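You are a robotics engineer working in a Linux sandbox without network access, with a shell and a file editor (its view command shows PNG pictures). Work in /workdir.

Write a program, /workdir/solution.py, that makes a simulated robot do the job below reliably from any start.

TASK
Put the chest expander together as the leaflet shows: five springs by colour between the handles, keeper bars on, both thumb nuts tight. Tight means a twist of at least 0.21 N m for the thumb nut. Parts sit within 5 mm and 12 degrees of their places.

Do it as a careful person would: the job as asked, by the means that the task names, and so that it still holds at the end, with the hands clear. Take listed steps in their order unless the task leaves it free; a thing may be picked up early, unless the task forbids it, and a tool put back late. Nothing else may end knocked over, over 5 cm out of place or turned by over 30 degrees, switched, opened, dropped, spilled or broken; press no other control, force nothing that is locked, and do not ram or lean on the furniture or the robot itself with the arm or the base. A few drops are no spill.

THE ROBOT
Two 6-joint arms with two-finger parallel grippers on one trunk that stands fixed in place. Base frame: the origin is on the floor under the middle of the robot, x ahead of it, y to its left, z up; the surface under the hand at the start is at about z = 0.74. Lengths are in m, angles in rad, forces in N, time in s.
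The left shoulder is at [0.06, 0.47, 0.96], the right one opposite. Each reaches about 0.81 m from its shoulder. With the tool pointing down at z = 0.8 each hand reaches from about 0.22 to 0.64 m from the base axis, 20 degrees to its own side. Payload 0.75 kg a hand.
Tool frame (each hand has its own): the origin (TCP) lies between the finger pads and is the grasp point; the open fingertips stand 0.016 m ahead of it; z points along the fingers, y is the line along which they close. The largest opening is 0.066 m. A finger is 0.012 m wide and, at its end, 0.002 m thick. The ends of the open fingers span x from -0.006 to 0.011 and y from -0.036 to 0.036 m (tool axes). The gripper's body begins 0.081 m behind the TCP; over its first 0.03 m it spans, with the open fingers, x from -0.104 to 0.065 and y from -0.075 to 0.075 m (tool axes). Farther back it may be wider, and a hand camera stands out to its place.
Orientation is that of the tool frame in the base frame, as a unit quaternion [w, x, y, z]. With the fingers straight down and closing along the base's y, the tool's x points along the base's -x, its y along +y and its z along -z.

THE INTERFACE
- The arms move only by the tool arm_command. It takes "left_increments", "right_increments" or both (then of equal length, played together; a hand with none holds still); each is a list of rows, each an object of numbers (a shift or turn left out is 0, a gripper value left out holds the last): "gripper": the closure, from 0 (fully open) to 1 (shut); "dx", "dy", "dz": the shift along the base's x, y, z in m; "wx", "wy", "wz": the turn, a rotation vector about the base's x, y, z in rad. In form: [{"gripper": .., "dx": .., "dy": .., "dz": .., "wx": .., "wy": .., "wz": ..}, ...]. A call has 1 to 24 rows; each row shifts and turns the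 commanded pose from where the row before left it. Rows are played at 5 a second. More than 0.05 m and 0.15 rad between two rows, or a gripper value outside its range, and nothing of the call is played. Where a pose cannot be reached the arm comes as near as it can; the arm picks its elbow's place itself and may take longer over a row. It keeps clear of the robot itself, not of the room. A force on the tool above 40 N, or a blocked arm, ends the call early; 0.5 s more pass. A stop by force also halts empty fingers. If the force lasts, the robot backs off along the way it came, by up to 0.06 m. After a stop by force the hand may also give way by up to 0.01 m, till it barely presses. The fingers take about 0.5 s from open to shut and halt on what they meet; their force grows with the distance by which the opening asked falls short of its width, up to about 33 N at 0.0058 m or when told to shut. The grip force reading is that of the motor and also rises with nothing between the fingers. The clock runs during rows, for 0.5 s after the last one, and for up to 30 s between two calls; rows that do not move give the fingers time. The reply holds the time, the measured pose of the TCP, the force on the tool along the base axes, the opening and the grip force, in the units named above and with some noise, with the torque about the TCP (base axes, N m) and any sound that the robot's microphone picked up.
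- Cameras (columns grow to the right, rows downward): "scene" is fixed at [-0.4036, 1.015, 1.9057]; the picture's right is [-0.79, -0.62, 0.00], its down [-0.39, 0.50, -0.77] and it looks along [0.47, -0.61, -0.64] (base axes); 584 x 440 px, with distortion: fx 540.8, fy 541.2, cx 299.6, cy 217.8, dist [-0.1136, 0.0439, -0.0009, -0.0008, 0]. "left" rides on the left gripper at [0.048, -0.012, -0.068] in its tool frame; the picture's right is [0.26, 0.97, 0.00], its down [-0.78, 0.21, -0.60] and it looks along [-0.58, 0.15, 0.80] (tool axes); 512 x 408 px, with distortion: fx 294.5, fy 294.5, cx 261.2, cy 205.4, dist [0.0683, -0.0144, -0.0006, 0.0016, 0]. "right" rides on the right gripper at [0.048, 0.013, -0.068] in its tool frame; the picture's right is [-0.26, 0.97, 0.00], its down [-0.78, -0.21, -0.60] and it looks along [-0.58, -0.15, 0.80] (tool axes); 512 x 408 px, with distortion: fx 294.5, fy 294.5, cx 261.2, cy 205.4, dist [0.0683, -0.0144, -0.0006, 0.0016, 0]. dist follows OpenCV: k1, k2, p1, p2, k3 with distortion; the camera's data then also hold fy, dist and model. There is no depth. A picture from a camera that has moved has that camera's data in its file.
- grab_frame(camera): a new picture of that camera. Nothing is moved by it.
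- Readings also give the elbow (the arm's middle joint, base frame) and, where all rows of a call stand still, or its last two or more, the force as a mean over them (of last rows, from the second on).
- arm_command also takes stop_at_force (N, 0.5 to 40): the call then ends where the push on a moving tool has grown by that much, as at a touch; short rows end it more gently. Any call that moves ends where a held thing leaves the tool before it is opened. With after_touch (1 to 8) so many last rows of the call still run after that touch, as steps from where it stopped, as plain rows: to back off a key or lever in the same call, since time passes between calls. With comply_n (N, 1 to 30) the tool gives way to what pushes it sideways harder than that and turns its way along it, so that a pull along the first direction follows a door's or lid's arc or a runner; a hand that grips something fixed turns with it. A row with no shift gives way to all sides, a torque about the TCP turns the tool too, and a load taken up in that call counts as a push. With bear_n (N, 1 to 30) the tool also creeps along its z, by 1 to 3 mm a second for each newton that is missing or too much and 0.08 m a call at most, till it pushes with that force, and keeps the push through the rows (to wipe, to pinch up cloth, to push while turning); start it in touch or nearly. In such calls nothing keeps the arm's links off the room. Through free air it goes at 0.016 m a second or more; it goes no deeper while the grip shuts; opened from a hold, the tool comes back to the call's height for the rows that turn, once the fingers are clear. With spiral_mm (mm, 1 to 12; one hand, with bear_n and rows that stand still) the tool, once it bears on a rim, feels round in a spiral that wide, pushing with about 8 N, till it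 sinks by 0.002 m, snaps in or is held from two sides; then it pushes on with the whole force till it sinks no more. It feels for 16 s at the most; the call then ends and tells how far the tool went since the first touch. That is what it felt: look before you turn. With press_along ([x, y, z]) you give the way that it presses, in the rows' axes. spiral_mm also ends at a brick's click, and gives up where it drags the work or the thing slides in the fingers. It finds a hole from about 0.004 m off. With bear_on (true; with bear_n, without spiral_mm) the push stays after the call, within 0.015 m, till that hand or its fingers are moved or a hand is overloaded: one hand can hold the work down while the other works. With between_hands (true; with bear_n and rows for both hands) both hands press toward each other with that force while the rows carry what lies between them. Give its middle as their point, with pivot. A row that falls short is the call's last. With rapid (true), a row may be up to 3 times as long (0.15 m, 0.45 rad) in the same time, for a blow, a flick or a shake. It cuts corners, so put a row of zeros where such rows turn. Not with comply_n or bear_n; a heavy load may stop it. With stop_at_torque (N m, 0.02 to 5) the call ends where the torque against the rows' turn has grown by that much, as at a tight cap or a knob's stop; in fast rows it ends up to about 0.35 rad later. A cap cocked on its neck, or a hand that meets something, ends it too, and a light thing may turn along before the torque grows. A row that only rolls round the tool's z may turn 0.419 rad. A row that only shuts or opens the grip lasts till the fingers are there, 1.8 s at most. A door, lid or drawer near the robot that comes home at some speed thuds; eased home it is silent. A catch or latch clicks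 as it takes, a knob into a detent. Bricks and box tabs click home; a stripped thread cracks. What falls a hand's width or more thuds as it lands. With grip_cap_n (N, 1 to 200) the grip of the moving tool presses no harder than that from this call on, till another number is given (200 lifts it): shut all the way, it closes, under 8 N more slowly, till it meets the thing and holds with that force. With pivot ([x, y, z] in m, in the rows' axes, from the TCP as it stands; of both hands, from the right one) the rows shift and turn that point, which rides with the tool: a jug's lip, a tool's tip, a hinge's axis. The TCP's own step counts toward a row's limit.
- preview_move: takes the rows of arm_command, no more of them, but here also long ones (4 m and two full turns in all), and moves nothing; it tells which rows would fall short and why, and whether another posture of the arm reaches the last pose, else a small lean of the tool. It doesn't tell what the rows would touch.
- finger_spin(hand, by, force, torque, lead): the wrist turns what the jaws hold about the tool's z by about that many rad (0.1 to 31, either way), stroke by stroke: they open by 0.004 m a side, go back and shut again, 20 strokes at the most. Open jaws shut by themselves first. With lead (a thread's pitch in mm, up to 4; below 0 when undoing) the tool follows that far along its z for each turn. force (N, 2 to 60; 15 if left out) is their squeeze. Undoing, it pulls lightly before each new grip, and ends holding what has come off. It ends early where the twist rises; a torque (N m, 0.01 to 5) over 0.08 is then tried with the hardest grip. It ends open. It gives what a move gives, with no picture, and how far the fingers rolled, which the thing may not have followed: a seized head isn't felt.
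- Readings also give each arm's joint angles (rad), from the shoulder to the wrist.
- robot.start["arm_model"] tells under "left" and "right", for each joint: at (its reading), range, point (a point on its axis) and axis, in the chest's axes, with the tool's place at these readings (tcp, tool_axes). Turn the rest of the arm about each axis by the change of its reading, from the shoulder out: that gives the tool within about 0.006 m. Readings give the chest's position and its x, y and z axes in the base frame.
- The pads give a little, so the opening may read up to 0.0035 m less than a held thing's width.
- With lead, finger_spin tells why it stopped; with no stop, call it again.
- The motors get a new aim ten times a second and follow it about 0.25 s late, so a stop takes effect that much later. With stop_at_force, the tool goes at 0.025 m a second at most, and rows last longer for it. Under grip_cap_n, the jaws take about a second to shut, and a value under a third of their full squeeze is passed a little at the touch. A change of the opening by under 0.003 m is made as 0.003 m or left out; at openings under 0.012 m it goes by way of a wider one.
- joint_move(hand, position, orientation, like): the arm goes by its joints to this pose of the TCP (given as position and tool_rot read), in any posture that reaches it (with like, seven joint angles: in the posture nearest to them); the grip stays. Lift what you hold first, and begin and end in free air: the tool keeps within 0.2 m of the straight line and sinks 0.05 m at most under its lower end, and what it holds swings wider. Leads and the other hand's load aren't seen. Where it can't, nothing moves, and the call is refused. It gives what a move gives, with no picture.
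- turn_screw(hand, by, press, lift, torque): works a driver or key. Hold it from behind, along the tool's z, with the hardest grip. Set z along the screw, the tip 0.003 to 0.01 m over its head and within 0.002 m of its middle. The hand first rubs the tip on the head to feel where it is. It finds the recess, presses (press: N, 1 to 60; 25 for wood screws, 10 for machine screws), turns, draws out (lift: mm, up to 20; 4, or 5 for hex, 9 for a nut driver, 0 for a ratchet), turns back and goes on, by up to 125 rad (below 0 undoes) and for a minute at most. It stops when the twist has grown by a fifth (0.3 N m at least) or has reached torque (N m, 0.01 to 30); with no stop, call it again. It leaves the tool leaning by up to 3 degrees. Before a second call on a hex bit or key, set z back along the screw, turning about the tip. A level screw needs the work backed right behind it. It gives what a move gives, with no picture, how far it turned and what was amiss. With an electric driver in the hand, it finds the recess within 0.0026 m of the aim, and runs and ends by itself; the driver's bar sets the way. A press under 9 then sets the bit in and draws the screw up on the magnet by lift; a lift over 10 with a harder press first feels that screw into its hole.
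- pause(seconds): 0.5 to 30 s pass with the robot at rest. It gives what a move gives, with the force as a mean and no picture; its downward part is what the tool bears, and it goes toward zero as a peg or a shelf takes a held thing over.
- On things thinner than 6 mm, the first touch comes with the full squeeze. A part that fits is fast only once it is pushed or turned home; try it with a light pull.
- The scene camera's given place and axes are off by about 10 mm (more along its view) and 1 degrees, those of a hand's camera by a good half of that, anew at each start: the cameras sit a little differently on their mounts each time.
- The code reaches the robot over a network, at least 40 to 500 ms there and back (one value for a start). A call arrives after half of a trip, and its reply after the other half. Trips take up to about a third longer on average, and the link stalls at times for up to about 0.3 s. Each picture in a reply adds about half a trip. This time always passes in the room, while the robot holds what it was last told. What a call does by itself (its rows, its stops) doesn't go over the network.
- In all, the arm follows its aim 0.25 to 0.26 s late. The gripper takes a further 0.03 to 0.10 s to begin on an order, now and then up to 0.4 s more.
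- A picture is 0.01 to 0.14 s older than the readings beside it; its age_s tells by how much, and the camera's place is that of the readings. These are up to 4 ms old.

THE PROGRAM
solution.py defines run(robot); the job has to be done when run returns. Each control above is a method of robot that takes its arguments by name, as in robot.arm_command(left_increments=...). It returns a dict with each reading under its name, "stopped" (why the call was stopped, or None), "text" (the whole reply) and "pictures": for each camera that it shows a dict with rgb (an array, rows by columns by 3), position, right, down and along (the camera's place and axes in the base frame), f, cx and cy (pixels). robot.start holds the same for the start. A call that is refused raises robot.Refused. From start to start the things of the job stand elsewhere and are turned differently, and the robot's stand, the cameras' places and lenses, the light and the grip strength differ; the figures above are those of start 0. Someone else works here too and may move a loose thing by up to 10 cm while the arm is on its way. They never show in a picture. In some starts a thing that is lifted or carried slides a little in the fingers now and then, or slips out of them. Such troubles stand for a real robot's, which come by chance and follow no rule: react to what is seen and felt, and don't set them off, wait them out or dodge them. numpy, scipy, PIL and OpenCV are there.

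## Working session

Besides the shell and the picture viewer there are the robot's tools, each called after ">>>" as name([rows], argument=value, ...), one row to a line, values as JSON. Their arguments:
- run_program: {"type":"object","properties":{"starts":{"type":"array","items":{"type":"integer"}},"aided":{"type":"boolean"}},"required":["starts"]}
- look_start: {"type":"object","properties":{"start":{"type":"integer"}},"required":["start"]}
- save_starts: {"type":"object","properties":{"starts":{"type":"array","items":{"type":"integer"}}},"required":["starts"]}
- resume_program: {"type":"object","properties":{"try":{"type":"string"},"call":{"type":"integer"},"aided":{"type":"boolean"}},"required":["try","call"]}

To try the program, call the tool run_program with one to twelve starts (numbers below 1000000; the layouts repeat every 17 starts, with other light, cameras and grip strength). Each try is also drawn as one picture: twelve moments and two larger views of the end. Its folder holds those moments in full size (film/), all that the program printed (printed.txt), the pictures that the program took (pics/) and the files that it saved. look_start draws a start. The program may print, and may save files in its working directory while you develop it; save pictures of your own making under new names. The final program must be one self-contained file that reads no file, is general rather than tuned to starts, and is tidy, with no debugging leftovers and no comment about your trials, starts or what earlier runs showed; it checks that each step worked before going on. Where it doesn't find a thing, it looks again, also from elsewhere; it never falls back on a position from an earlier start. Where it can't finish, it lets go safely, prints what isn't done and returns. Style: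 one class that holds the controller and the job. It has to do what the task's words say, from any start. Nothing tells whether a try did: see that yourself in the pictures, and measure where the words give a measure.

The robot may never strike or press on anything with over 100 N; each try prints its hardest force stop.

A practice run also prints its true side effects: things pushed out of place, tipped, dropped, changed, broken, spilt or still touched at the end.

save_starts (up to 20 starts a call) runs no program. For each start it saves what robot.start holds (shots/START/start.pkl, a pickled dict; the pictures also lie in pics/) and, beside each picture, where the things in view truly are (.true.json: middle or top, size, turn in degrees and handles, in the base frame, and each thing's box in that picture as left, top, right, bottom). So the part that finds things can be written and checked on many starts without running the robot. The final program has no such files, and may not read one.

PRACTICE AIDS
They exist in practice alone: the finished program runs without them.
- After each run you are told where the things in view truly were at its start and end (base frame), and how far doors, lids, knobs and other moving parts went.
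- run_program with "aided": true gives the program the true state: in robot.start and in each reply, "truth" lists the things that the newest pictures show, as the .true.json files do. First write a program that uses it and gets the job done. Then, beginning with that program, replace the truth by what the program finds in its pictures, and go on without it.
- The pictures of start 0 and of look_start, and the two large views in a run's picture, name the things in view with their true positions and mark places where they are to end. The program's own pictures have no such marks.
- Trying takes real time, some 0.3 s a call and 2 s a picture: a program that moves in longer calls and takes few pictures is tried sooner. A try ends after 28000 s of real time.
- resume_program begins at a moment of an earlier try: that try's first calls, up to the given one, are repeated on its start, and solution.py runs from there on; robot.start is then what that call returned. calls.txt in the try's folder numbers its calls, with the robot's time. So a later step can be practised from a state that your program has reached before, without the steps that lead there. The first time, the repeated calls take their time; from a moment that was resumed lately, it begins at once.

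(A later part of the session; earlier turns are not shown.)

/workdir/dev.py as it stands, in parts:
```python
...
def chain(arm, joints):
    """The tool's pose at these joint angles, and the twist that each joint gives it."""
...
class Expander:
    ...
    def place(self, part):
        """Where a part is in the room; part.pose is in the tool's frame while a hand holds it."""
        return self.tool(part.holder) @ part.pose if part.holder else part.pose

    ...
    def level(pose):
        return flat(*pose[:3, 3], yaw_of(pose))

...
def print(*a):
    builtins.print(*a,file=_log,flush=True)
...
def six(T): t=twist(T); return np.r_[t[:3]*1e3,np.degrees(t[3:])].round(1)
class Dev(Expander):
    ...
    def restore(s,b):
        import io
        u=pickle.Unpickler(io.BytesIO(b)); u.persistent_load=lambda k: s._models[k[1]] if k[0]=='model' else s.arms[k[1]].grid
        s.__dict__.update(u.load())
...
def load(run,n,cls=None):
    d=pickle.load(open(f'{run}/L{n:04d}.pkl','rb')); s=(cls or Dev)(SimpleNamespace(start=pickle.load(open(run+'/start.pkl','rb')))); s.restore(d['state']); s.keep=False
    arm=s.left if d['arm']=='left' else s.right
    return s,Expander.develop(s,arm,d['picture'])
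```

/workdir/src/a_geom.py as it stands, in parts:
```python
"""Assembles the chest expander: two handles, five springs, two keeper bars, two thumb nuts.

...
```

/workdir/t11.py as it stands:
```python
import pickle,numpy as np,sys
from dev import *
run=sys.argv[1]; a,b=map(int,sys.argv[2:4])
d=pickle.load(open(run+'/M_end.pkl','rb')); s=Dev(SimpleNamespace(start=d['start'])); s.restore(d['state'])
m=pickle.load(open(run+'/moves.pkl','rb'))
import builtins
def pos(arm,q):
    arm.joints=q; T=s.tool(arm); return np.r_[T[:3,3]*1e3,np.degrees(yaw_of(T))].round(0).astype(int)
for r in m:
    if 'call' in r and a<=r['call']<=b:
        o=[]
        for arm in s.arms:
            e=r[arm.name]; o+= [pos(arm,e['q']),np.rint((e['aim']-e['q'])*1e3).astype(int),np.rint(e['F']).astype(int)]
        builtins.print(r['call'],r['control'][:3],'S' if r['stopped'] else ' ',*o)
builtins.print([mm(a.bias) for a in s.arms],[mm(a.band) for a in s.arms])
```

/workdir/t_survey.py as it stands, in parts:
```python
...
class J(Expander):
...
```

View /workdir/tmp/m.png

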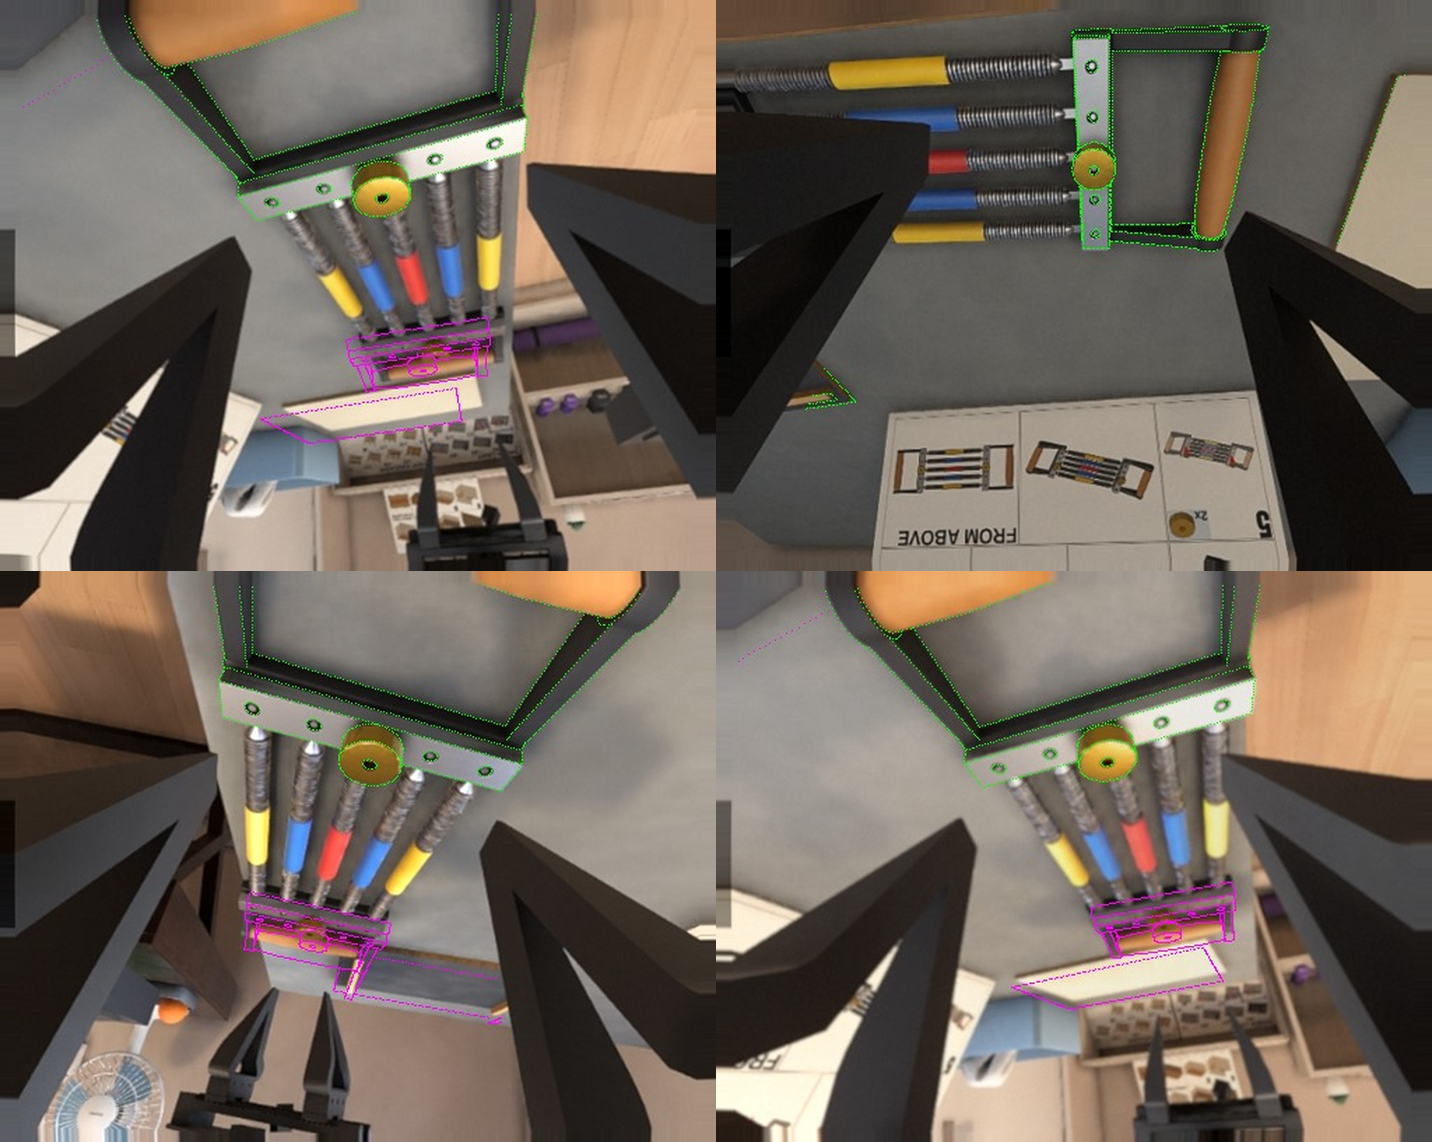

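```bash
cd /workdir; cat > t14.py <<'E'
import sys,glob,pickle
from dev import *
run=sys.argv[1]; a,b,st=map(int,sys.argv[2:5])
s=Dev(SimpleNamespace(start=pickle.load(open(run+'/start.pkl','rb'))))
for f in [f for f in sorted(glob.glob(run+'/L*.pkl')) if a<=int(f[-8:-4])<=b][::st]:
    d=pickle.load(open(f,'rb')); s.restore(d['state'])
    o=[f[-8:-4],d['arm'][0]]
    for arm in s.arms: o+=[np.rint(arm.offsets*1e3).astype(int),np.rint(np.sqrt(np.diag(s.doubt)[arm.at_offsets])*1e3).astype(int).max()]
    for h in s.handles: o+=[six(s.level(s.place(h)))[[0,1,2,5]],np.degrees(s.place(h)[2,:2]).round(1)] if h.pose is not None else []
    builtins.print(*o)
E
OMP_NUM_THREADS=1 python3 t14.py runs/022_start8 20 1300 8
```

```text
0022 l [-9  5 -5  1  2 -3] 20 [0 0 0 0 0 0] 40 [430.  438.8 748.4 113.3] [ 0.2 -0.4] [558.2 184.1 740.5 -55.7] [ 0.2 -0.1]
0047 l [-6  3 -5  0  2 -4] 20 [-23 -20  29 -21 -40 -33] 11 [556.7 183.3 740.3 -55.9] [0.2 0. ] [429.5 438.4 748.3 113. ] [ 0.2 -0.3]
0110 r [ 4  4 -9 -1  7 -7] 6 [  9 -17  28 -24 -41 -33] 9 [416.6 146.  740.1 -90.8] [ 0.1 -0. ] [366.7  -8.1 739.9 179.5] [0.2 0. ]
0168 r [  6   4 -10   0   8  -6] 6 [  6 -15  26 -27 -43 -30] 6 [417.7 144.7 740.1 -90.8] [ 0.1 -0. ] [414.6 -95.5 740.1  89. ] [-0. -0.]
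0208 l [ 6  5 -8 -1  6 -5] 5 [  7 -15  26 -27 -44 -29] 6 [417.6 145.7 740.1 -90.7] [ 0.1 -0. ] [412.8 -94.  740.2  90.5] [ 0. -0.]
0265 l [ 6  4 -9 -1  8 -6] 5 [  7 -15  26 -27 -45 -32] 5 [418.  145.  740.2 -90.8] [ 0. -0.] [412.8 -95.1 740.2  90.6] [ 0.1 -0. ]
0311 l [  6   3 -10  -1   9  -7] 5 [  6 -13  25 -25 -44 -32] 5 [417.8 145.2 740.2 -90.9] [ 0.1 -0. ] [411.3 -95.  742.6  90.8] [0.2 0.7]
0359 r [  8   3 -11  -1  10  -6] 5 [  6 -12  25 -26 -43 -33] 5 [418.2 144.6 740.2 -90.9] [ 0.  -0.1] [412.9 -94.9 740.3  90.4] [-0. -0.]
0386 r [  7   3 -10   0  10  -6] 5 [  7 -12  23 -25 -43 -32] 5 [418.3 144.7 740.2 -90.9] [ 0.1 -0.1] [413.  -94.6 740.2  90.4] [ 0. -0.]
0424 r [  7   3 -10  -1   9  -7] 5 [  6 -11  22 -25 -42 -33] 5 [418.3 144.6 740.2 -90.9] [ 0.  -0.1] [412.9 -94.7 740.2  90.4] [-0. -0.]
0463 r [  7   3 -10  -1   9  -6] 5 [  5 -11  21 -25 -40 -35] 5 [418.8 144.4 740.3 -90.9] [ 0.  -0.1] [413.5 -95.1 740.1  90.5] [-0.1  0. ]
0502 l [  6   4 -10  -1   9  -6] 5 [  5  -7  16 -25 -40 -35] 5 [418.9 144.5 740.3 -90.8] [ 0.  -0.1] [413.8 -95.  740.1  90.5] [-0.1  0.1]
0539 r [  6   4 -10  -1   9  -6] 5 [  4  -7  15 -26 -38 -37] 5 [418.7 144.5 740.3 -90.8] [ 0.  -0.1] [413.7 -95.1 740.1  90.5] [-0.1  0.1]
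0580 r [  6   1 -10   1  10  -6] 5 [  5  -7  15 -27 -38 -37] 5 [418.9 144.7 740.3 -90.8] [ 0.  -0.1] [414.  -95.  740.1  90.5] [-0.1  0.1]
0627 r [  6   5 -12  -2  13  -4] 5 [  4  -6  13 -26 -37 -37] 5 [419.3 144.1 740.3 -90.6] [ 0.  -0.1] [414.6 -94.7 740.1  90.5] [-0.  0.]
0664 l [ 5  2 -9 -2 11 -4] 5 [  6  -6  11 -26 -34 -39] 5 [419.5 144.4 740.4 -90.5] [ 0.  -0.1] [415.  -95.8 740.   90.3] [-0.  0.]
0714 r [  6   4 -10  -1  12  -4] 5 [  3  -6  10 -26 -33 -40] 5 [421.2 143.6 740.3 -91.3] [ 0.  -0.1] [414.5 -96.  740.   90.3] [-0.  0.]
0795 l [ -2   6 -15  -5  13  -4] 9 [  2  -5  11 -26 -35 -41] 5 [425.6 149.6 740.3 -92.4] [ 0.  -0.1] [415.6 -94.7 740.2  90.1] [-0.2  0.2]
0869 l [ -2   5 -13   2  14  -2] 10 [  2  -5  11 -26 -36 -41] 5 [417.3 143.6 740.3 -90.5] [ 0.  -0.1] [ 415.8 -101.7  744.3   89.8] [-2.9 -1. ]
0923 r [ -1   4 -12   0  13 -12] 5 [  3  -5  10 -24 -35 -42] 5 [418.2 142.4 740.3 -91.2] [ 0.  -0.1] [ 415.9 -102.2  740.8   89.7] [-3.3 -0.3]
0952 r [  0   4 -11   1  13 -11] 5 [  2  -5   9 -22 -31 -43] 5 [417.9 142.  740.3 -91.2] [ 0. -0.] [ 415.7 -102.3  740.6   89.7] [-3.2 -0.2]
1041 r [  1   4  -9   1  10 -10] 5 [ 11 -10  16 -62   1 -44] 8 [415.9 141.8 740.7 -91.2] [-0.  0.] [ 412.2 -111.7  741.2   92.5] [-3.1 -0. ]
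1142 l [  1   5  -5  -2  13 -11] 5 [ 16 -12   4 -70   8 -41] 7 [417.3 139.4 737.7 -92.1] [-0.5 -0.3] [ 404.1 -109.9  741.    92. ] [-3.  -0.1]
1218 r [ -2   4  -1  -3  13 -11] 5 [ 11  -3  -6 -71   9 -42] 6 [418.3 138.3 737.2 -92.3] [-0.8 -0.2] [ 407.2 -112.8  740.9   91.7] [-2.9 -0.1]
```

```bash
cd /workdir; sed -n '325,520p' runs/022_start2/log.txt | grep -v '^   L\|MARK\|^STEP\|tightened\|^ 0' | sed 's/thumb nut//; s/; the commanded.*//; s/wall.*//' | cut -c1-150
```

```text
730 take  2.5 [ 2.7 -0.9 21. ] [421.  140.8 740.1  -0.   -0.1 -92.1] t 1076 
732 stroke  [-0. -0. -0.] [[0.6 2.  0.1]] -2.89 0.027 0.153
741 take  1.5 [ 2.2  0.2 22.4] [420.6 142.4 740.1  -0.   -0.1 -91.4] t 1099 
  STOP 743 stopped in row 5 (left hand): the torque grew by the amount asked
743 stroke  [-0. -0. -0.] [[1.9 1.5 1.9]] 1.847 0.0266 -0.131
753 take  0.3 [ 0.5  4.6 25.1] [418.8 143.2 740.1  -0.   -0.1 -91.2] t 1114 
Trouble: the fingers do not get to it
Next: tightening the left 
772 gripped handle 24.5 [ 0.4 -0.5 -1.1 -0.5 -0.2  0. ]
  STOP 781 stopped in row 10 (left hand): the arm was blocked (hand on something outside)
787 take  1.7 [ 2.2  2.3 19.1] [415.4 142.1 740.1  -0.   -0.  -90.4] t 1156 
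  STOP 789 stopped in row 3 (left hand): the torque grew by the amount asked
789 stroke  [ 0. -0.  0.] [[ 4.4  3.7 -2.1]] 1.817 0.0274 -0.191
798 take  1.3 [ 3.6 -2.  20.7] [413.7 141.7 740.1  -0.   -0.  -72.2] t 1169 
801 drawn  [ 424.  -114.8  739.1   -1.5    1.6   93.8] [[4.7 2.3 0.2]] [6.0, 9.3, -1.7] [4.5, -4.2, -0.8]
802 drawn  [ 421.4 -116.7  739.7   -1.2    2.3   94.2] [[4.  0.9 0.2]] [2.3, 6.2, -1.8] [2.4, -3.0, -0.1]
806 skew  -52.6 -26.6 [ 5.1 -0.3 21.3]
811 skew  -22.5 3.6 [ 4.9 -0.2 21.5]
816 skew  0.9 29.2 [ 5.1 -0.2 21.3]
855 square  26.9 41.9 7.0 True
868 gripped handle 24.5 [ 1.1 -0.5 -0.8  0.1  0.1  0.1]
884 take  0.6 [ 1.3  0.1 19.3] [404.5 130.1 740.1  -0.   -0.  -88.8] t 1284 
887 drawn  [ 431.  -119.2  740.4   -0.2    1.2   87.8] [[ 3.4  0.  -1. ]] [2.9, 5.9, -0.1] [8.1, -8.9, -0.8]
888 drawn  [ 428.5 -119.9  740.6    0.1    1.9   88.1] [[ 3.  -0.9 -1. ]] [2.1, 5.2, 0.3] [7.4, -9.6, 0.1]
892 skew  21.9 29.2 [ 0.7  0.1 19.3]
897 skew  -5.6 -1.0 [ 0.8  0.1 19.4]
902 skew  -17.9 -13.4 [ 0.9  0.  19.4]
938 square  -7.2 -7.8 6.2 True
953 gripped handle 24.5 [ 0.8 -0.1 -0.9  0.4  0.1 -0.1]
967 take  0.5 [-1.  -0.2 18.5] [398.7 124.3 740.1  -0.   -0.  -83.8] t 1393 
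970 drawn  [ 412.4 -122.9  740.8    0.3    1.    96.5] [[ 1.5 -0.6 -2.7]] [2.3, 6.1, -2.8] [4.6, -6.9, -0.6]
971 drawn  [ 409.4 -123.8  740.7    0.7    1.7   96.7] [[ 0.8 -1.9 -1.7]] [-1.5, 2.8, -1.2] [3.5, -6.9, -0.5]
975 skew  -13.0 -13.7 [-0.9  0.1 17.6]
1011 square  -10.8 -10.7 5.7 True
Next: putting on the right 
1025 gripped  24.8 [ 0.3 -0.5  0.3 -0.3 -0.1 -0.5]
1032 held  24.8 [ 0.6  0.1 -0.7  0.   0.5  0.5]
1034 over  [-4.1 -0.1 31.4] [ 0.6  0.1 -0.7  0.   0.5  0.5]
1038 held  24.8 [ 0.6  0.1 -0.8 -0.   0.6  0.5]
1040 hover  [ 0.3  0.3 14.6] [ 0.6  0.1 -0.8 -0.   0.6  0.5]
1041 lowered  [ 0.3  0.8 12.6] [-2.4, -2.4, 8.9]
1044 lowered  [ 0.  -0.  12.6] [-7.9, -8.6, 9.1]
1046 lowered  [-1.9 -0.5  8.2] [-5.5, -6.4, 5.7]
1048 held  24.8 [ 0.8  0.2 -1.  -0.4  0.3  0.4]
1050 down  [-2.3 -0.6  6.9] [ 0.8  0.2 -1.  -0.4  0.3  0.4]
1056 started  [   1.    -0.1    6.9    1.5    0.3 -179.9]
Next: tightening the right 
1070 gripped handle 24.5 [ 0.1 -0.   0.4 -0.5  0.5 -0.2]
1098 take  7.4 [ 6.9 -4.3 19.7] [ 412.4 -130.3  740.1   -0.2    0.1   97.5] t 1576 
1101 stroke  [ 0.  0. -3.] [[-3.6 -6.4 -4.5]] -2.896 0.0256 0.122
1109 take  4.5 [ 2.  -1.1 20.4] [ 409.3 -132.7  740.1   -0.2    0.2   96.6] t 1600 
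1111 stroke  [ 0.  0. -0.] [[-0.5 -2.6 -0.4]] -2.894 0.027 0.143
1118 take  4.3 [ 4.3 -0.4 19. ] [ 408.2 -133.1  740.1   -0.2    0.2   96.9] t 1618 
1121 stroke  [ 5.6  0.7 -0. ] [[ 3.9 -3.3 -1.5]] -2.913 0.0263 0.099
1129 take  3.3 [ 2.7  0.1 22.4] [ 411.5 -132.3  740.1   -0.2    0.2   97. ] t 1640 
1131 stroke  [ 0.  0. -0.] [[-0.5 -2.5  0.8]] -2.896 0.0252 0.131
1139 take  2.4 [ 2.7  1.  19.6] [ 409.9 -132.7  740.1   -0.2    0.2   96.7] t 1662 
1141 stroke  [ 0.  0. -0.] [[-2.  -2.6 -0.8]] -2.906 0.0252 0.039
1150 take  2.2 [ 3.1  0.1 20.4] [ 407.  -133.4  740.1   -0.2    0.2   96.7] t 1684 
1153 stroke  [ 4.4  0.6 -0. ] [[ 3.2 -2.1 -0.7]] -2.904 0.0252 0.175
1160 take  1.3 [ 3.1 -0.4 21.6] [ 408.5 -133.4  740.1   -0.2    0.2   97.4] t 1705 
  STOP 1162 stopped in row 9 (right hand): the torque grew by the amount asked
1162 stroke  [ 0.  0. -0.] [[0.3 2.7 0.6]] 1.004 0.0266 -0.129
1173 take  -0.1 [ 5.2  0.4 19.8] [ 406.1 -134.4  740.1   -0.2    0.2   97. ] t 1722 
1176 drawn  [396.2 111.4 740.7   2.4  -2.8 -84.2] [[-1.4  1.2 -1.9]] [4.2, -1.3, 3.8] [-6.2, -5.7, -1.0]
1177 drawn  [399.  110.1 741.3   3.   -4.4 -84.7] [[-0.8 -0.  -2. ]] [3.3, -0.1, 3.7] [-5.0, -6.3, -0.7]
1225 square  -15.7 -12.7 2.8 True
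1237 gripped handle 24.5 [ 0.1 -0.   0.8 -0.6  0.6 -0.1]
1251 take  -0.3 [ 1.8 -1.3 21.4] [ 404.5 -137.2  740.2   -0.1    0.1   95.6] t 1831 
1254 drawn  [397.6 106.1 741.6  -1.1  -0.8 -85.1] [[-0.2 -0.1  1.5]] [4.1, -0.8, 1.1] [-5.7, -5.4, -0.3]
1255 drawn  [397.5 105.7 742.6  -2.   -1.3 -85.2] [[-0.2 -0.1  1.5]] [3.1, -0.2, 1.5] [-4.9, -5.7, 0.3]
1292 square  -14.6 -13.2 0.9 True
1305 gripped handle 24.5 [-0.9 -0.3  0.1 -0.9  0.6 -0.2]
1317 take  -0.1 [ 3.2 -0.3 20.7] [ 406.9 -144.4  740.2   -0.2    0.3   95.2] t 1920 
1320 drawn  [399.2  99.3 749.   -4.4  -3.  -85.2] [[-0.7 -0.8  0. ]] [0.6, 1.5, 1.8] [-7.3, -6.3, -0.2]
1321 drawn  [401.8  98.1 750.8  -5.3  -3.9 -85.4] [[-0.3 -1.5 -0. ]] [1.7, 1.5, 1.0] [-6.3, -7.6, 0.4]
1356 square  -14.3 -8.5 8.4 True
The chest expander is put together.
```

```bash
cd /workdir; OMP_NUM_THREADS=1 python3 t11.py runs/022_start2 733 800 | cut -c1-150 | sed 's/  */ /g'; sed -n '743,745p' runs/022_start2/calls.txt | cut -c1-300
```

```text
733 arm [420 144 789 -30] [ 1 -20 -5 -2 -6 6] [-2 2 -1] [ 426 -189 764 -179] [ -4 -16 -11 3 8 1] [ 0 0 -1]
734 arm [419 145 789 -31] [ 1 -20 -5 -2 -13 8] [-4 3 -2] [ 426 -189 764 -179] [ -4 -16 -11 3 8 1] [ 0 0 -1]
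735 arm [420 144 789 -60] [ 1 -20 -3 -2 -10 23] [-2 1 -1] [ 426 -189 764 -179] [ -4 -16 -11 3 8 1] [ 0 1 -1]
736 pau [420 144 789 -59] [ 1 -20 -3 -2 -10 18] [-2 2 -2] [ 426 -189 764 -179] [ -4 -16 -11 3 8 1] [ 0 1 -2]
738 arm [420 144 789 -59] [ 1 -20 -5 -8 1 13] [ 4 -4 -2] [ 426 -189 764 -179] [ -4 -16 -11 3 8 1] [-1 1 -2]
739 arm [421 147 789 -59] [ 1 -20 -5 2 -4 10] [ 0 0 -2] [ 426 -189 764 -179] [ -4 -16 -11 3 8 1] [ 1 1 -1]
740 arm [420 145 789 -59] [ 1 -20 -5 2 -8 5] [-1 1 0] [ 426 -189 764 -179] [ -4 -16 -11 3 8 1] [ 0 0 -1]
741 arm [420 145 789 -59] [ 1 -20 -5 0 -2 6] [ 1 0 -2] [ 426 -189 764 -179] [ -4 -16 -11 3 8 1] [ 0 0 -2]
742 arm [420 145 789 -59] [ 1 -20 -5 0 -4 6] [ 2 -1 -1] [ 426 -189 764 -179] [ -4 -16 -11 3 8 1] [ 0 0 -1]
743 arm S [ 421 145 790 -119] [0 0 0 0 0 0] [ 0 -1 0] [ 425 -189 763 -179] [0 0 0 0 0 0] [4 3 1]
744 arm [ 421 145 790 -119] [ 0 0 0 0 0 -1] [-1 0 1] [ 425 -189 764 -179] [ -4 -17 -8 1 0 4] [-4 -3 -6]
745 arm [ 422 144 790 -119] [ 1 -19 -5 1 -1 -1] [ 4 -2 -5] [ 425 -189 764 -179] [ -3 -17 -8 1 -2 4] [-3 -2 -7]
746 arm [ 423 143 790 -119] [ 1 -19 -5 1 6 -1] [ 4 -3 -5] [ 425 -189 764 -179] [ -3 -17 -8 1 -4 4] [-4 -1 -6]
747 arm [ 420 142 792 -167] [ 4 -17 -2 -23 -8 4] [-2 1 -3] [ 426 -189 765 -179] [ -3 -15 -6 1 -4 4] [-3 -1 -6]
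748 pau [ 420 142 792 -167] [ 4 -17 -2 -23 -8 6] [-2 2 -4] [ 426 -189 765 -179] [ -3 -15 -6 1 -4 4] [-2 -1 -6]
750 arm [ 424 140 793 -167] [ 3 3 4 -20 -17 18] [-6 6 3] [ 426 -189 765 -179] [ -3 -15 -6 1 -4 4] [-2 -1 -6]
751 arm [ 423 141 789 -167] [ 2 -17 15 -25 -18 14] [ 7 -7 -3] [ 426 -189 765 -179] [ -3 -15 -6 1 -4 4] [-2 -2 -6]
752 arm [ 423 142 789 -167] [ 2 3 0 -23 -3 8] [-3 2 1] [ 426 -189 765 -179] [ -3 -15 -6 1 -4 4] [-2 -2 -6]
753 arm [ 422 139 791 -166] [ 3 -20 2 -21 -14 10] [ 0 0 -4] [ 426 -189 765 -179] [ -3 -15 -6 1 -4 4] [-2 -1 -5]
754 arm [ 425 133 852 -166] [ 3 -30 6 -20 -6 16] [ 0 0 -5] [ 427 -189 765 -179] [ -1 -15 -4 1 -4 4] [-1 -1 -6]
755 arm [ 425 134 853 -166] [ 3 -28 7 -17 -10 13] [ 0 0 -5] [ 427 -189 765 -179] [ -1 -15 -4 1 -4 4] [-1 0 -6]
756 arm [ 425 134 853 -166] [ 3 -28 7 -17 -10 13] [ 1 0 -5] [ 427 -189 765 -179] [ -4 -17 -9 3 1 4] [ 0 0 -6]
757 arm [ 425 133 854 -166] [ 3 -28 11 -20 -15 13] [-1 0 -5] [ 428 -189 765 -179] [ -4 -17 -9 3 5 4] [ 1 2 -5]
758 arm [ 425 132 856 -166] [ 3 -26 13 -20 -15 13] [ 0 0 -5] [ 432 -185 849 -180] [ -4 -22 4 -2 -5 1] [ 0 0 -5]
759 arm [ 425 132 856 -166] [ 3 -26 13 -20 -15 13] [-1 0 -5] [ 433 -184 851 -180] [ -4 -20 6 -2 -3 1] [ 3 3 -4]
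760 arm [ 425 132 856 -166] [ 3 -26 13 -20 -15 13] [-1 -1 -4] [ 429 -189 849 -180] [ 4 7 20 -3 -8 -3] [1 1 4]
761 pau [ 425 132 856 -166] [ 3 -26 13 -20 -15 11] [ 1 -1 -4] [ 429 -189 848 -180] [ 4 5 19 -3 -8 -3] [1 1 3]
763 arm [ 426 133 856 -166] [ 5 -26 14 -20 -15 11] [ 0 -1 -4] [ 427 -190 787 -179] [ 5 7 13 -4 -6 -2] [2 0 4]
764 pau [ 426 133 857 -166] [ 5 -24 14 -20 -15 11] [ 0 -1 -3] [ 427 -191 786 -179] [ 5 5 11 -4 -6 -2] [1 1 3]
766 arm [ 426 133 857 -166] [ 5 -24 14 -20 -15 11] [ 1 -1 -3] [ 426 -192 784 -179] [ 5 5 4 -2 4 -2] [0 0 3]
767 arm [ 426 133 857 -166] [ 5 -24 14 -20 -15 11] [ 1 -1 -4] [ 428 -189 782 -179] [-2 7 6 0 0 1] [1 1 3]
768 arm [ 427 132 858 -166] [ 5 -24 16 -20 -15 11] [ 1 -1 -3] [ 426 -190 768 -179] [ 7 12 -11 -9 3 9] [-6 -6 3]
769 arm [ 427 132 858 -166] [ 5 -24 16 -20 -15 11] [ 2 -3 -3] [ 429 -188 766 -179] [-1 13 2 -3 5 -4] [2 2 3]
770 arm [ 427 132 858 -166] [ 5 -24 16 -20 -15 11] [ 2 -2 -3] [ 427 -190 766 -179] [-1 -4 1 -1 1 -6] [ 5 4 -2]
771 arm [ 427 132 858 -166] [ 5 -23 16 -20 -15 11] [ 1 -2 -2] [ 427 -190 766 -179] [-1 -4 2 3 -4 -6] [ 0 1 -2]
772 arm [ 427 132 858 -166] [ 5 -23 16 -20 -15 11] [ 1 -2 -2] [ 427 -190 766 -179] [-1 -4 2 1 -2 -4] [7 5 0]
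773 arm [ 427 132 858 -166] [ 5 -23 16 -20 -15 11] [ 1 -2 -3] [ 427 -190 766 -179] [-1 -5 3 -3 -1 3] [0 0 0]
774 arm [419 145 840 90] [ 9 -26 60 -15 -72 -13] [0 1 2] [ 427 -190 766 -179] [-1 -5 3 -1 -1 3] [-1 0 0]
775 arm [419 145 839 90] [ 9 -26 57 -13 -67 -7] [ 3 -2 3] [ 427 -190 766 -179] [-1 -5 3 -1 -1 3] [ 0 -1 0]
776 arm [419 141 811 89] [ 8 -16 56 -10 -75 -1] [1 0 3] [ 427 -190 766 -179] [-1 -5 3 -1 -1 3] [0 1 1]
777 arm [418 141 809 89] [ 8 -19 54 -12 -73 -1] [-3 2 3] [ 427 -190 766 -179] [-1 -5 3 -1 -1 3] [ 0 1 -1]
778 pau [418 141 809 89] [ 8 -19 54 -12 -73 -1] [-2 2 3] [ 427 -189 766 -179] [-3 -5 3 -1 -1 3] [0 0 0]
780 arm [420 142 791 89] [ 3 -13 49 -13 -70 12] [ 1 -1 3] [ 427 -189 766 -179] [-3 -5 3 -1 -1 3] [ 2 0 -1]
781 arm S [ 399 131 781 -103] [0 0 0 0 0 0] [ 1 -1 3] [ 439 -203 766 -178] [0 0 0 0 0 0] [4 1 0]
782 pau [ 400 132 781 -103] [ 5 0 0 -9 0 14] [-2 1 -1] [ 439 -203 766 -178] [0 1 0 0 0 0] [3 1 0]
784 arm [ 405 130 785 -104] [ 8 -17 -8 -12 2 14] [ 2 -2 -5] [ 439 -203 766 -178] [ 0 1 0 -2 -2 -5] [ 3 0 -1]
785 arm [ 407 130 789 -104] [ 6 7 -18 -11 11 18] [-6 6 1] [ 439 -203 766 -178] [ 0 1 0 -2 -2 -5] [ 2 -1 0]
786 arm [ 405 130 787 -103] [ 6 -18 6 -15 0 18] [ 8 -10 -5] [ 439 -203 766 -178] [ 0 1 0 -4 -2 -5] [2 0 1]
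787 arm [ 406 130 786 -103] [ 6 -16 3 -12 1 12] [ 8 -8 -4] [ 439 -203 766 -178] [ 0 1 0 -4 -2 -5] [2 0 0]
788 arm [ 405 130 786 -103] [ 6 -16 2 -12 -1 12] [ 5 -6 0] [ 438 -203 766 -178] [ 0 1 -2 -4 -2 -5] [ 1 -1 0]
789 arm S [ 407 133 786 -120] [0 0 0 0 0 0] [ 4 -3 2] [ 437 -202 766 -178] [0 0 0 0 0 0] [4 2 0]
790 arm [ 407 133 786 -120] [ 0 0 0 1 0 -3] [ 4 -3 2] [ 437 -202 766 -178] [-1 -5 3 -3 -1 3] [4 3 0]
791 arm [ 407 133 786 -119] [ 4 -16 5 -8 -8 -2] [ 7 -6 0] [ 437 -202 766 -178] [-1 -5 3 -3 -1 3] [3 3 1]
792 arm [ 408 131 786 -119] [ 1 -16 5 -3 5 -9] [ 8 -6 -4] [ 437 -202 766 -178] [-1 -5 3 -3 -1 3] [3 3 0]
793 arm [ 403 130 787 -167] [ 1 -14 7 -29 -18 5] [-2 0 -2] [ 437 -202 766 -178] [-1 -5 3 -3 -1 3] [3 3 1]
794 pau [ 404 129 788 -168] [ 3 -14 7 -33 -11 15] [ 1 -2 -3] [ 437 -202 766 -178] [-1 -5 3 -3 -1 3] [ 3 3 -1]
796 arm [ 408 125 792 -167] [ 6 6 2 -33 -12 23] [-7 7 2] [ 437 -203 766 -178] [-1 -5 2 -3 -1 3] [ 2 2 -1]
797 arm [ 407 130 788 -167] [ 6 8 12 -28 -9 17] [1 0 3] [ 437 -203 766 -178] [-1 -5 2 -3 -1 3] [3 2 0]
798 arm [ 407 130 787 -167] [ 6 -13 14 -28 -14 14] [ 4 -4 -2] [ 437 -203 766 -178] [-1 -5 2 -3 -1 3] [3 2 0]
799 arm [ 406 129 788 -167] [ 4 -13 16 -28 -15 14] [ 2 -1 0] [ 436 -201 766 -177] [-5 -5 2 -3 -1 6] [1 2 0]
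800 arm [ 406 132 788 -104] [ -3 -4 -1 5 0 -10] [ 8 -5 1] [ 436 -202 766 -177] [-3 -5 2 -1 -3 6] [ 0 1 -1]
[array([ -0.9, -6.7, 20.3, -15.1, -11.5, 5.6]), array([-24. , -0.6, 27.4, 19.6, -24.1, -29.8])] [array([ 4.8, 15.3, 7.7, 1.5, 1.3, 4.8]), a
743 1103.7 s arm_command
744 1104.7 s arm_command
745 1105.6 s arm_command
```

```bash
cd /workdir; cat > t12.py <<'E'
import sys,pickle,numpy as np
from dev import *
print=builtins.print
for k in sys.argv[1:]:
  run='runs/022_start'+k
  mv=[m for m in pickle.load(open(run+'/moves.pkl','rb')) if 'call' in m]
  s=Dev(SimpleNamespace(start=pickle.load(open(run+'/start.pkl','rb'))))
  first=next((i for i,m in enumerate(mv) if m['stopped']),len(mv))
  for arm in s.arms:
    X=[];Y=[];G=[]
    for m in mv[:first]:
        d=m[arm.name]; T,J=chain(arm,d['q']); F=np.array(d['F']);M=np.array(d['M'])
        X.append(d['aim']-d['q']);Y.append(J.T@np.r_[F,M+np.cross(T[:3,3],F)]); q=d['q']
        G.append([1,np.sin(q[1]),np.cos(q[1]+q[2]),np.cos(q[1]+q[2]+q[4])])
    X=np.array(X);Y=np.array(Y);G=np.array(G)
    o=[]
    for j in range(6):
        A=np.c_[X[:,j],G[:,:1]]
        c=np.linalg.lstsq(A,Y[:,j],rcond=None)[0]; r=Y[:,j]-A@c
        A2=np.c_[X[:,j],G]; c2=np.linalg.lstsq(A2,Y[:,j],rcond=None)[0]; r2=Y[:,j]-A2@c2
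        o.append(f'K{-c[0]:4.0f} z{-c[1]/c[0]*1e3:5.1f} r{r.std():.2f}/{r2.std():.2f}')
    print(k,arm.name[0],first,' | '.join(o))
E
OMP_NUM_THREADS=1 python3 t12.py 1 2 3 6 7 8 11 12
```

```text
1 l 671 K   1 z -5.7 r0.26/0.26 | K  13 z  8.7 r1.05/1.03 | K  10 z 13.4 r1.25/1.19 | K  -1 z-30.4 r0.14/0.13 | K -10 z -9.7 r0.90/0.88 | K   0 z171.1 r0.08/0.08
1 r 671 K  15 z -0.5 r0.34/0.34 | K  19 z 13.6 r1.21/1.20 | K  15 z  3.5 r1.73/1.66 | K  -0 z-87.7 r0.16/0.15 | K  -9 z-13.9 r1.17/1.12 | K   0 z133.1 r0.08/0.07
2 l 607 K   1 z -8.5 r0.26/0.25 | K  16 z  5.0 r1.07/1.03 | K  12 z 23.7 r1.42/1.28 | K  -1 z-16.4 r0.14/0.13 | K -11 z-19.4 r0.98/0.87 | K   0 z 94.7 r0.08/0.08
2 r 607 K  12 z -0.5 r0.29/0.29 | K  58 z -8.1 r0.98/0.96 | K  59 z  0.0 r1.50/1.34 | K  -2 z -4.6 r0.15/0.13 | K  -7 z-18.0 r1.12/1.04 | K   2 z  5.1 r0.06/0.05
3 l 771 K   2 z -3.5 r0.27/0.27 | K  44 z -4.5 r1.05/1.01 | K  30 z -5.0 r1.52/1.43 | K  -4 z -3.3 r0.14/0.13 | K  -8 z -6.2 r0.99/0.95 | K   0 z 80.9 r0.06/0.06
3 r 771 K   6 z  3.5 r0.25/0.24 | K  57 z -5.6 r0.75/0.74 | K  47 z  0.4 r1.11/1.03 | K  -2 z-24.9 r0.13/0.13 | K  -4 z-27.9 r0.74/0.69 | K   1 z 19.4 r0.06/0.06
6 l 760 K   0 z109.7 r0.28/0.28 | K  29 z  0.4 r1.18/1.14 | K  19 z -6.3 r1.63/1.52 | K  -0 z-129.7 r0.13/0.12 | K  -2 z -0.7 r1.13/1.07 | K   0 z145.1 r0.06/0.06
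6 r 760 K  13 z  2.7 r0.34/0.34 | K  41 z -8.0 r1.25/1.24 | K  26 z  4.3 r1.57/1.51 | K  -0 z-196.5 r0.14/0.14 | K  -8 z-16.5 r1.14/1.08 | K   1 z 22.7 r0.07/0.07
7 l 608 K   1 z  1.2 r0.24/0.24 | K  37 z -8.2 r0.82/0.78 | K  34 z  2.0 r1.15/1.00 | K  -2 z-33.1 r0.16/0.15 | K -13 z-13.5 r0.72/0.63 | K   0 z 83.5 r0.08/0.08
7 r 608 K   9 z  4.5 r0.29/0.28 | K  71 z -4.8 r0.86/0.83 | K  78 z -3.8 r1.28/1.18 | K  -7 z -7.9 r0.13/0.12 | K -16 z-19.1 r0.96/0.87 | K   2 z 18.1 r0.06/0.06
8 l 666 K   1 z 23.3 r0.26/0.26 | K  14 z -2.3 r1.03/1.01 | K  11 z 12.6 r1.37/1.31 | K  -1 z -9.5 r0.13/0.13 | K  -7 z -7.1 r0.92/0.89 | K   0 z 23.5 r0.07/0.07
8 r 666 K  13 z -1.0 r0.30/0.30 | K  62 z-15.4 r0.93/0.91 | K  63 z  7.1 r1.35/1.31 | K  -6 z -1.3 r0.15/0.14 | K  -2 z 19.8 r1.03/1.02 | K   3 z  4.7 r0.07/0.07
11 l 683 K   1 z 36.9 r0.32/0.31 | K  21 z -7.2 r1.11/1.07 | K   8 z 27.3 r1.63/1.56 | K   0 z 82.7 r0.14/0.14 | K   4 z  9.8 r1.22/1.16 | K   0 z 17.3 r0.07/0.07
11 r 683 K  11 z  4.4 r0.31/0.31 | K  51 z -7.4 r1.11/1.09 | K  56 z -1.9 r1.56/1.51 | K  -1 z-31.9 r0.14/0.13 | K -22 z -7.1 r1.21/1.17 | K   1 z 13.9 r0.06/0.06
12 l 605 K   2 z  4.6 r0.29/0.29 | K  18 z  4.6 r1.23/1.19 | K  12 z 14.2 r1.75/1.60 | K   5 z  5.2 r0.12/0.12 | K  -5 z-26.9 r1.13/1.06 | K   0 z 65.1 r0.08/0.08
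12 r 605 K   5 z -1.2 r0.34/0.31 | K   7 z 23.2 r1.04/1.03 | K  11 z -7.6 r1.50/1.43 | K   0 z222.3 r0.16/0.15 | K  -7 z 18.4 r0.96/0.89 | K   0 z 68.8 r0.08/0.08
```

```bash
cd /workdir; cat > t15.py <<'E'
import sys,pickle,numpy as np
from dev import *
print=builtins.print
run='runs/022_start'+sys.argv[1]; name=sys.argv[2]; a,b=map(int,sys.argv[3:5])
mv=[m for m in pickle.load(open(run+'/moves.pkl','rb')) if 'call' in m]
last=None
for m in mv:
    d=m[name]
    if a<=m['call']<=b and (last is None or np.abs(d['q']-last).max()>0.25 or m['stopped']):
        print(m['call'],'S' if m['stopped'] else ' ',d['q'].round(2),np.rint((d['aim']-d['q'])*1e3).astype(int),np.rint(d['bias']*1e3).astype(int),np.round(d['F']),d['M']); last=d['q']
E
OMP_NUM_THREADS=1 python3 t15.py 12 left 0 600 | sed 's/  */ /g'; OMP_NUM_THREADS=1 python3 t15.py 12 right 0 330 | sed 's/  */ /g'
```

```text
1 [0.92 0.38 1.13 0. 1.66 0.92] [ 1 -18 7 -1 -11 6] [ 0 -12 -6 0 -6 0] [ 2. -2. 0.] [0.05, 0.1, -0.02]
2 [ 0.06 -0.16 1.95 0. 1.36 0.05] [ 2 -5 18 -3 -18 8] [ 0 -12 -6 0 -6 0] [ 2. -1. 5.] [0.06, 0.09, 0.1]
5 [ 0.42 -0.21 1.73 0. 1.62 0.42] [ 7 -5 0 -2 -18 13] [ 7 -17 7 0 -15 10] [-6. 5. -5.] [-0.1, -0.05, -0.1]
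8 [ 0.62 0.06 1.62 -0.03 1.49 0.62] [ 11 1 -14 -3 -14 14] [ 3 -18 10 -1 -20 10] [-8. 6. -4.] [0.0, 0.16, -0.09]
11 [ 0.55 0.04 1.92 -0.02 1.2 1.03] [ 2 1 6 0 -13 19] [ 6 -12 -3 -1 -13 11] [ 2. -2. 4.] [0.03, 0.04, -0.09]
14 [ 0.5 0.17 1.73 -0.03 1.25 0.01] [ -5 1 -11 -4 -13 -2] [ 7 -12 -4 -3 -11 15] [-11. 4. -2.] [0.06, -0.05, 0.09]
17 [ 0.99 0.37 1.26 -0.03 1.53 0.98] [ 6 -9 0 -3 -12 14] [ 1 -12 -1 -2 -14 3] [-7. 12. -4.] [-0.16, 0.02, -0.13]
20 [ 1.18 0.55 0.78 -0.02 1.83 0.57] [ 9 -5 -16 -4 -3 1] [ 1 -21 9 -3 -14 10] [-7. 16. -8.] [-0.06, 0.03, 0.09]
38 [ 0.08 -0.18 1.96 -0.03 1.37 0.06] [ -1 7 -13 0 -16 3] [ 4 -18 -4 -4 -6 5] [-8. -0. -3.] [0.05, 0.14, 0.1]
43 [ 0.9 0.92 0.86 -0.03 1.4 1.04] [ 8 -13 -2 -3 -18 8] [ 4 -7 -3 -1 -13 7] [-12. 17. -0.] [-0.14, -0.03, -0.1]
57 [ 1.01 0.71 1.22 -0.04 1.23 1.41] [ 6 -38 13 -1 -17 11] [ 5 -23 -7 -2 -9 5] [ 10. -14. -4.] [0.01, 0.1, -0.11]
71 [ 0.69 0.48 1.62 -0.02 1.06 -0.55] [ -80 -53 51 -1 -31 -427] [ 1 -17 -4 -2 -12 7] [ 9. -9. -3.] [0.09, 0.04, 0.07]
72 [ 0.62 0.45 1.66 -0.02 1.03 -0.97] [ -8 -26 4 0 -8 -8] [ 1 -17 -4 -2 -12 7] [10. -8. -3.] [0.06, 0.1, 0.15]
85 [ 0.84 0.62 1.42 -0.03 1.13 0.19] [ 215 336 -664 -13 300 1384] [ 1 -14 -5 0 -12 5] [-8. 12. -1.] [0.02, -0.16, -0.17]
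86 [ 1.05 0.95 0.79 -0.04 1.43 1.54] [ 11 1 -34 -4 -2 36] [ 1 -14 -5 0 -12 5] [-10. 19. -0.] [0.02, -0.07, -0.13]
100 [ 0.93 0.31 1.9 0.16 0.56 -0.32] [ -5 -36 33 4 -42 -57] [ 1 -25 2 0 -13 7] [ 6. -10. -3.] [0.07, 0.14, 0.12]
102 [ 0.08 -0.16 1.96 -0.03 1.36 0.06] [ -4 4 -9 -3 -17 14] [ 3 -9 3 -4 -19 6] [-9. 0. -5.] [-0.07, -0.08, -0.08]
132 [ 0.43 0.59 1.44 -0.03 1.13 -1.14] [ 9 -4 -10 0 -12 -2] [ 2 -11 -2 -1 -18 9] [-12. 6. 1.] [0.07, 0.02, 0.09]
147 [ 1.11 0.96 0.78 -0.03 1.44 -1.52] [ 2 -12 -7 -2 -13 -3] [ 4 -17 -6 2 -11 9] [-7. 14. 0.] [0.1, 0.0, 0.09]
162 [ 0.44 -0.09 1.98 -0.03 1.25 -0.18] [-368 -116 -29 -1 106 244] [ 0 -25 4 2 -14 2] [ 9. -4. 1.] [0.04, -0.11, -0.11]
163 [ 0.08 -0.2 1.96 -0.03 1.36 0.06] [-10 -13 -8 3 -11 8] [ 0 -25 4 2 -14 2] [-0. -0. -6.] [-0.01, -0.15, -0.08]
193 [ 0.43 0.12 2.22 -0.02 0.84 -0.1 ] [ -4 4 9 0 -21 -10] [ -4 1 1 4 -12 4] [1. 1. 3.] [0.04, 0.09, 0.15]
203 [ 0.43 0.32 2.27 -0.02 0.57 -0.14] [ 5 5 11 -5 -20 11] [ -1 -14 9 0 -20 1] [3. 0. 3.] [0.01, 0.1, -0.08]
208 [ 1.19 0.86 1. -0.02 1.32 0.15] [ 19 47 -117 -1 44 -2] [ -1 2 -2 -1 -16 6] [-6. 16. -1.] [-0.14, 0.0, 0.05]
234 [ 0.93 0.29 1.93 0.15 0.54 -0.37] [ -4 -21 5 2 -18 -2] [ 2 -24 3 -1 -15 5] [ 6. -8. -3.] [0.14, 0.11, 0.07]
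445 [ 0.39 0.77 1.12 -0.03 1.28 -1.19] [ -5 -4 -9 -1 -11 2] [ 2 -6 1 0 -17 2] [-16. 6. 1.] [-0.08, -0.11, 0.16]
461 [ 0.6 0.67 1.31 -0.03 1.18 -0.28] [ 388 46 -99 0 41 1670] [ 1 -21 1 0 -13 5] [14. -8. -3.] [0.04, 0.12, -0.11]
462 [ 0.93 0.7 1.26 -0.03 1.21 1.17] [ 56 16 -50 -2 6 228] [ 1 -21 1 0 -13 5] [-9. 12. -0.] [-0.11, -0.07, -0.1]
506 [ 0.93 0.3 1.92 0.15 0.55 -0.37] [ 6 -20 11 3 -25 -2] [ 1 -18 -2 1 -12 6] [ 8. -8. -2.] [0.08, 0.13, 0.02]
535 [ 0.34 0.29 1.95 -0.02 0.92 0.24] [ -1 1 -9 -3 -12 18] [ 1 -6 3 1 -21 3] [-9. 3. 1.] [-0.05, -0.08, -0.07]
551 [ 0.99 0.74 1.2 -0.03 1.23 -0.17] [ 3 -7 -13 3 -11 -4] [ 3 -4 -6 -1 -12 6] [-9. 14. 1.] [-0.11, -0.01, 0.12]
1 [0.5 0.12 1.66 0. 1.39 0.49] [ 0 -17 2 0 -6 4] [ 0 -12 -6 0 -6 0] [-2. -0. -1.] [0.05, -0.06, -0.02]
4 [ 0.07 -0.17 1.95 0. 1.35 0.06] [ -4 -26 13 0 -5 -2] [ 0 -12 -6 0 -6 0] [9. 1. 1.] [-0.1, 0.01, -0.08]
23 [ 0.42 -0.2 1.73 -0. 1.61 0.41] [ 7 -10 -4 -1 2 9] [ 0 -13 2 0 -7 1] [-7. -5. -5.] [0.09, -0.12, 0.12]
29 [ 0.14 -0.13 2.09 0.03 1.2 0.59] [-11 -15 19 2 -11 3] [ -9 -20 1 7 -7 -9] [ 1. -0. 4.] [0.07, 0.14, 0.11]
32 [ 0.13 -0.01 1.95 0.03 1.21 -0.42] [ -5 -10 -5 1 -6 -6] [ -6 -27 9 6 -8 -1] [-7. 0. -2.] [0.06, -0.06, -0.17]
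35 [ 0.78 -0.03 1.78 0.03 1.4 0.72] [ 6 -8 -8 4 -1 15] [ 0 -23 5 4 -8 -2] [-5. -6. -4.] [0.14, -0.1, 0.11]
39 [1.12 0.15 1.38 0.03 1.64 0.86] [ 13 -15 -3 4 -5 16] [ 1 -21 3 4 -4 10] [ -4. -10. -6.] [0.12, -0.01, 0.12]
42 [ 0.08 -0.17 1.96 0.03 1.36 0.02] [-6 -8 -9 0 -5 3] [ 7 -27 7 7 -7 12] [-8. 1. -3.] [-0.06, 0.13, -0.12]
103 [1. 0.76 1.15 0.03 1.25 0.4 ] [ 9 -24 9 -2 -13 11] [ 0 -22 1 4 -3 7] [ -8. -13. 1.] [0.14, -0.05, 0.03]
116 [0.61 0.65 1.32 0.03 1.18 0.15] [ -2 -13 -3 1 -6 2] [ 1 -29 -9 2 0 6] [-13. -7. 0.] [0.11, -0.12, -0.12]
145 [ 0.06 -0.18 1.96 0.03 1.36 0.01] [-10 -21 -6 1 3 -2] [ 4 -27 1 0 -3 5] [ 4. 1. -1.] [0.05, -0.01, -0.09]
164 [0.99 0.7 1.29 0.03 1.19 0.42] [ 12 -15 -5 0 -1 6] [-4 -8 0 0 1 3] [ -7. -12. 1.] [0.11, -0.05, -0.13]
180 [-0.16 0.33 1.89 0.04 0.93 -0.26] [-161 70 -144 1 52 -91] [ 1 -31 1 7 -1 7] [-10. 2. 0.] [0.02, -0.12, -0.18]
221 [-0.05 -0.08 2.42 0.03 0.8 0.17] [ 1 -16 4 4 -3 3] [ 1 -22 -4 3 4 1] [ 7. -3. -1.] [0.04, 0.11, 0.08]
224 [-0.06 0.14 2.47 0.03 0.55 0.16] [-12 -2 1 -5 2 1] [-4 -5 -3 1 0 -2] [2. 2. 4.] [-0.01, 0.12, -0.06]
236 [ 0.59 0.44 1.73 0.03 1. -0.93] [ 98 184 -359 -7 154 -418] [-5 -9 -6 3 1 -7] [-8. -7. 0.] [0.03, -0.06, -0.22]
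237 [ 0.68 0.64 1.39 0.02 1.14 -1.34] [ 6 -10 -15 -2 4 -8] [-5 -9 -6 3 1 -7] [-10. -8. 1.] [0.04, -0.12, -0.16]
265 [0.48 0.21 2.04 0.03 0.9 0.59] [-22 -53 37 -3 -9 105] [ 1 -25 -4 0 -2 2] [ 8. 5. -4.] [0.14, -0.07, 0.08]
276 [0.46 0.4 2.12 0.04 0.65 0.68] [-1 -8 0 5 -5 0] [ -1 -19 0 3 -7 2] [-3. -2. 5.] [-0.13, 0.17, -0.04]
279 [ 0.61 0.38 1.83 0.04 0.95 -0.37] [ 105 155 -302 -8 127 -953] [ -1 -21 6 8 -9 -1] [-8. -6. 0.] [-0.01, -0.08, -0.16]
280 [ 0.71 0.55 1.54 0.03 1.07 -1.32] [ 7 -13 -10 -3 1 2] [ -1 -21 6 8 -9 -1] [-8. -7. 1.] [-0.08, -0.13, -0.11]
304 [0.19 0.02 2.31 0.03 0.81 0.26] [-70 -54 33 -2 5 112] [ 0 -27 -1 -3 -2 9] [ 8. 2. -2.] [-0.04, 0.13, 0.11]
313 [0.13 0.24 2.38 0.03 0.53 0.35] [ -1 -11 13 4 -3 3] [ -1 -23 -1 3 7 2] [1. 0. 4.] [-0.05, 0.1, 0.07]
317 [0.13 0.04 2.35 0.03 0.78 0.36] [ -1 -26 -15 7 8 -4] [ -1 -22 0 6 2 -3] [-0. 0. -8.] [0.0, -0.04, -0.01]
318 [ 0.57 0.46 1.71 0.03 1.01 -0.74] [ 117 261 -509 -8 223 -620] [ -1 -15 -6 6 4 -4] [-8. -6. 1.] [-0.08, -0.07, -0.11]
319 [ 0.68 0.73 1.21 0.02 1.23 -1.35] [ 9 -16 -11 1 2 -1] [ -1 -15 -6 6 4 -4] [-11. -9. 1.] [0.03, -0.06, -0.15]
```

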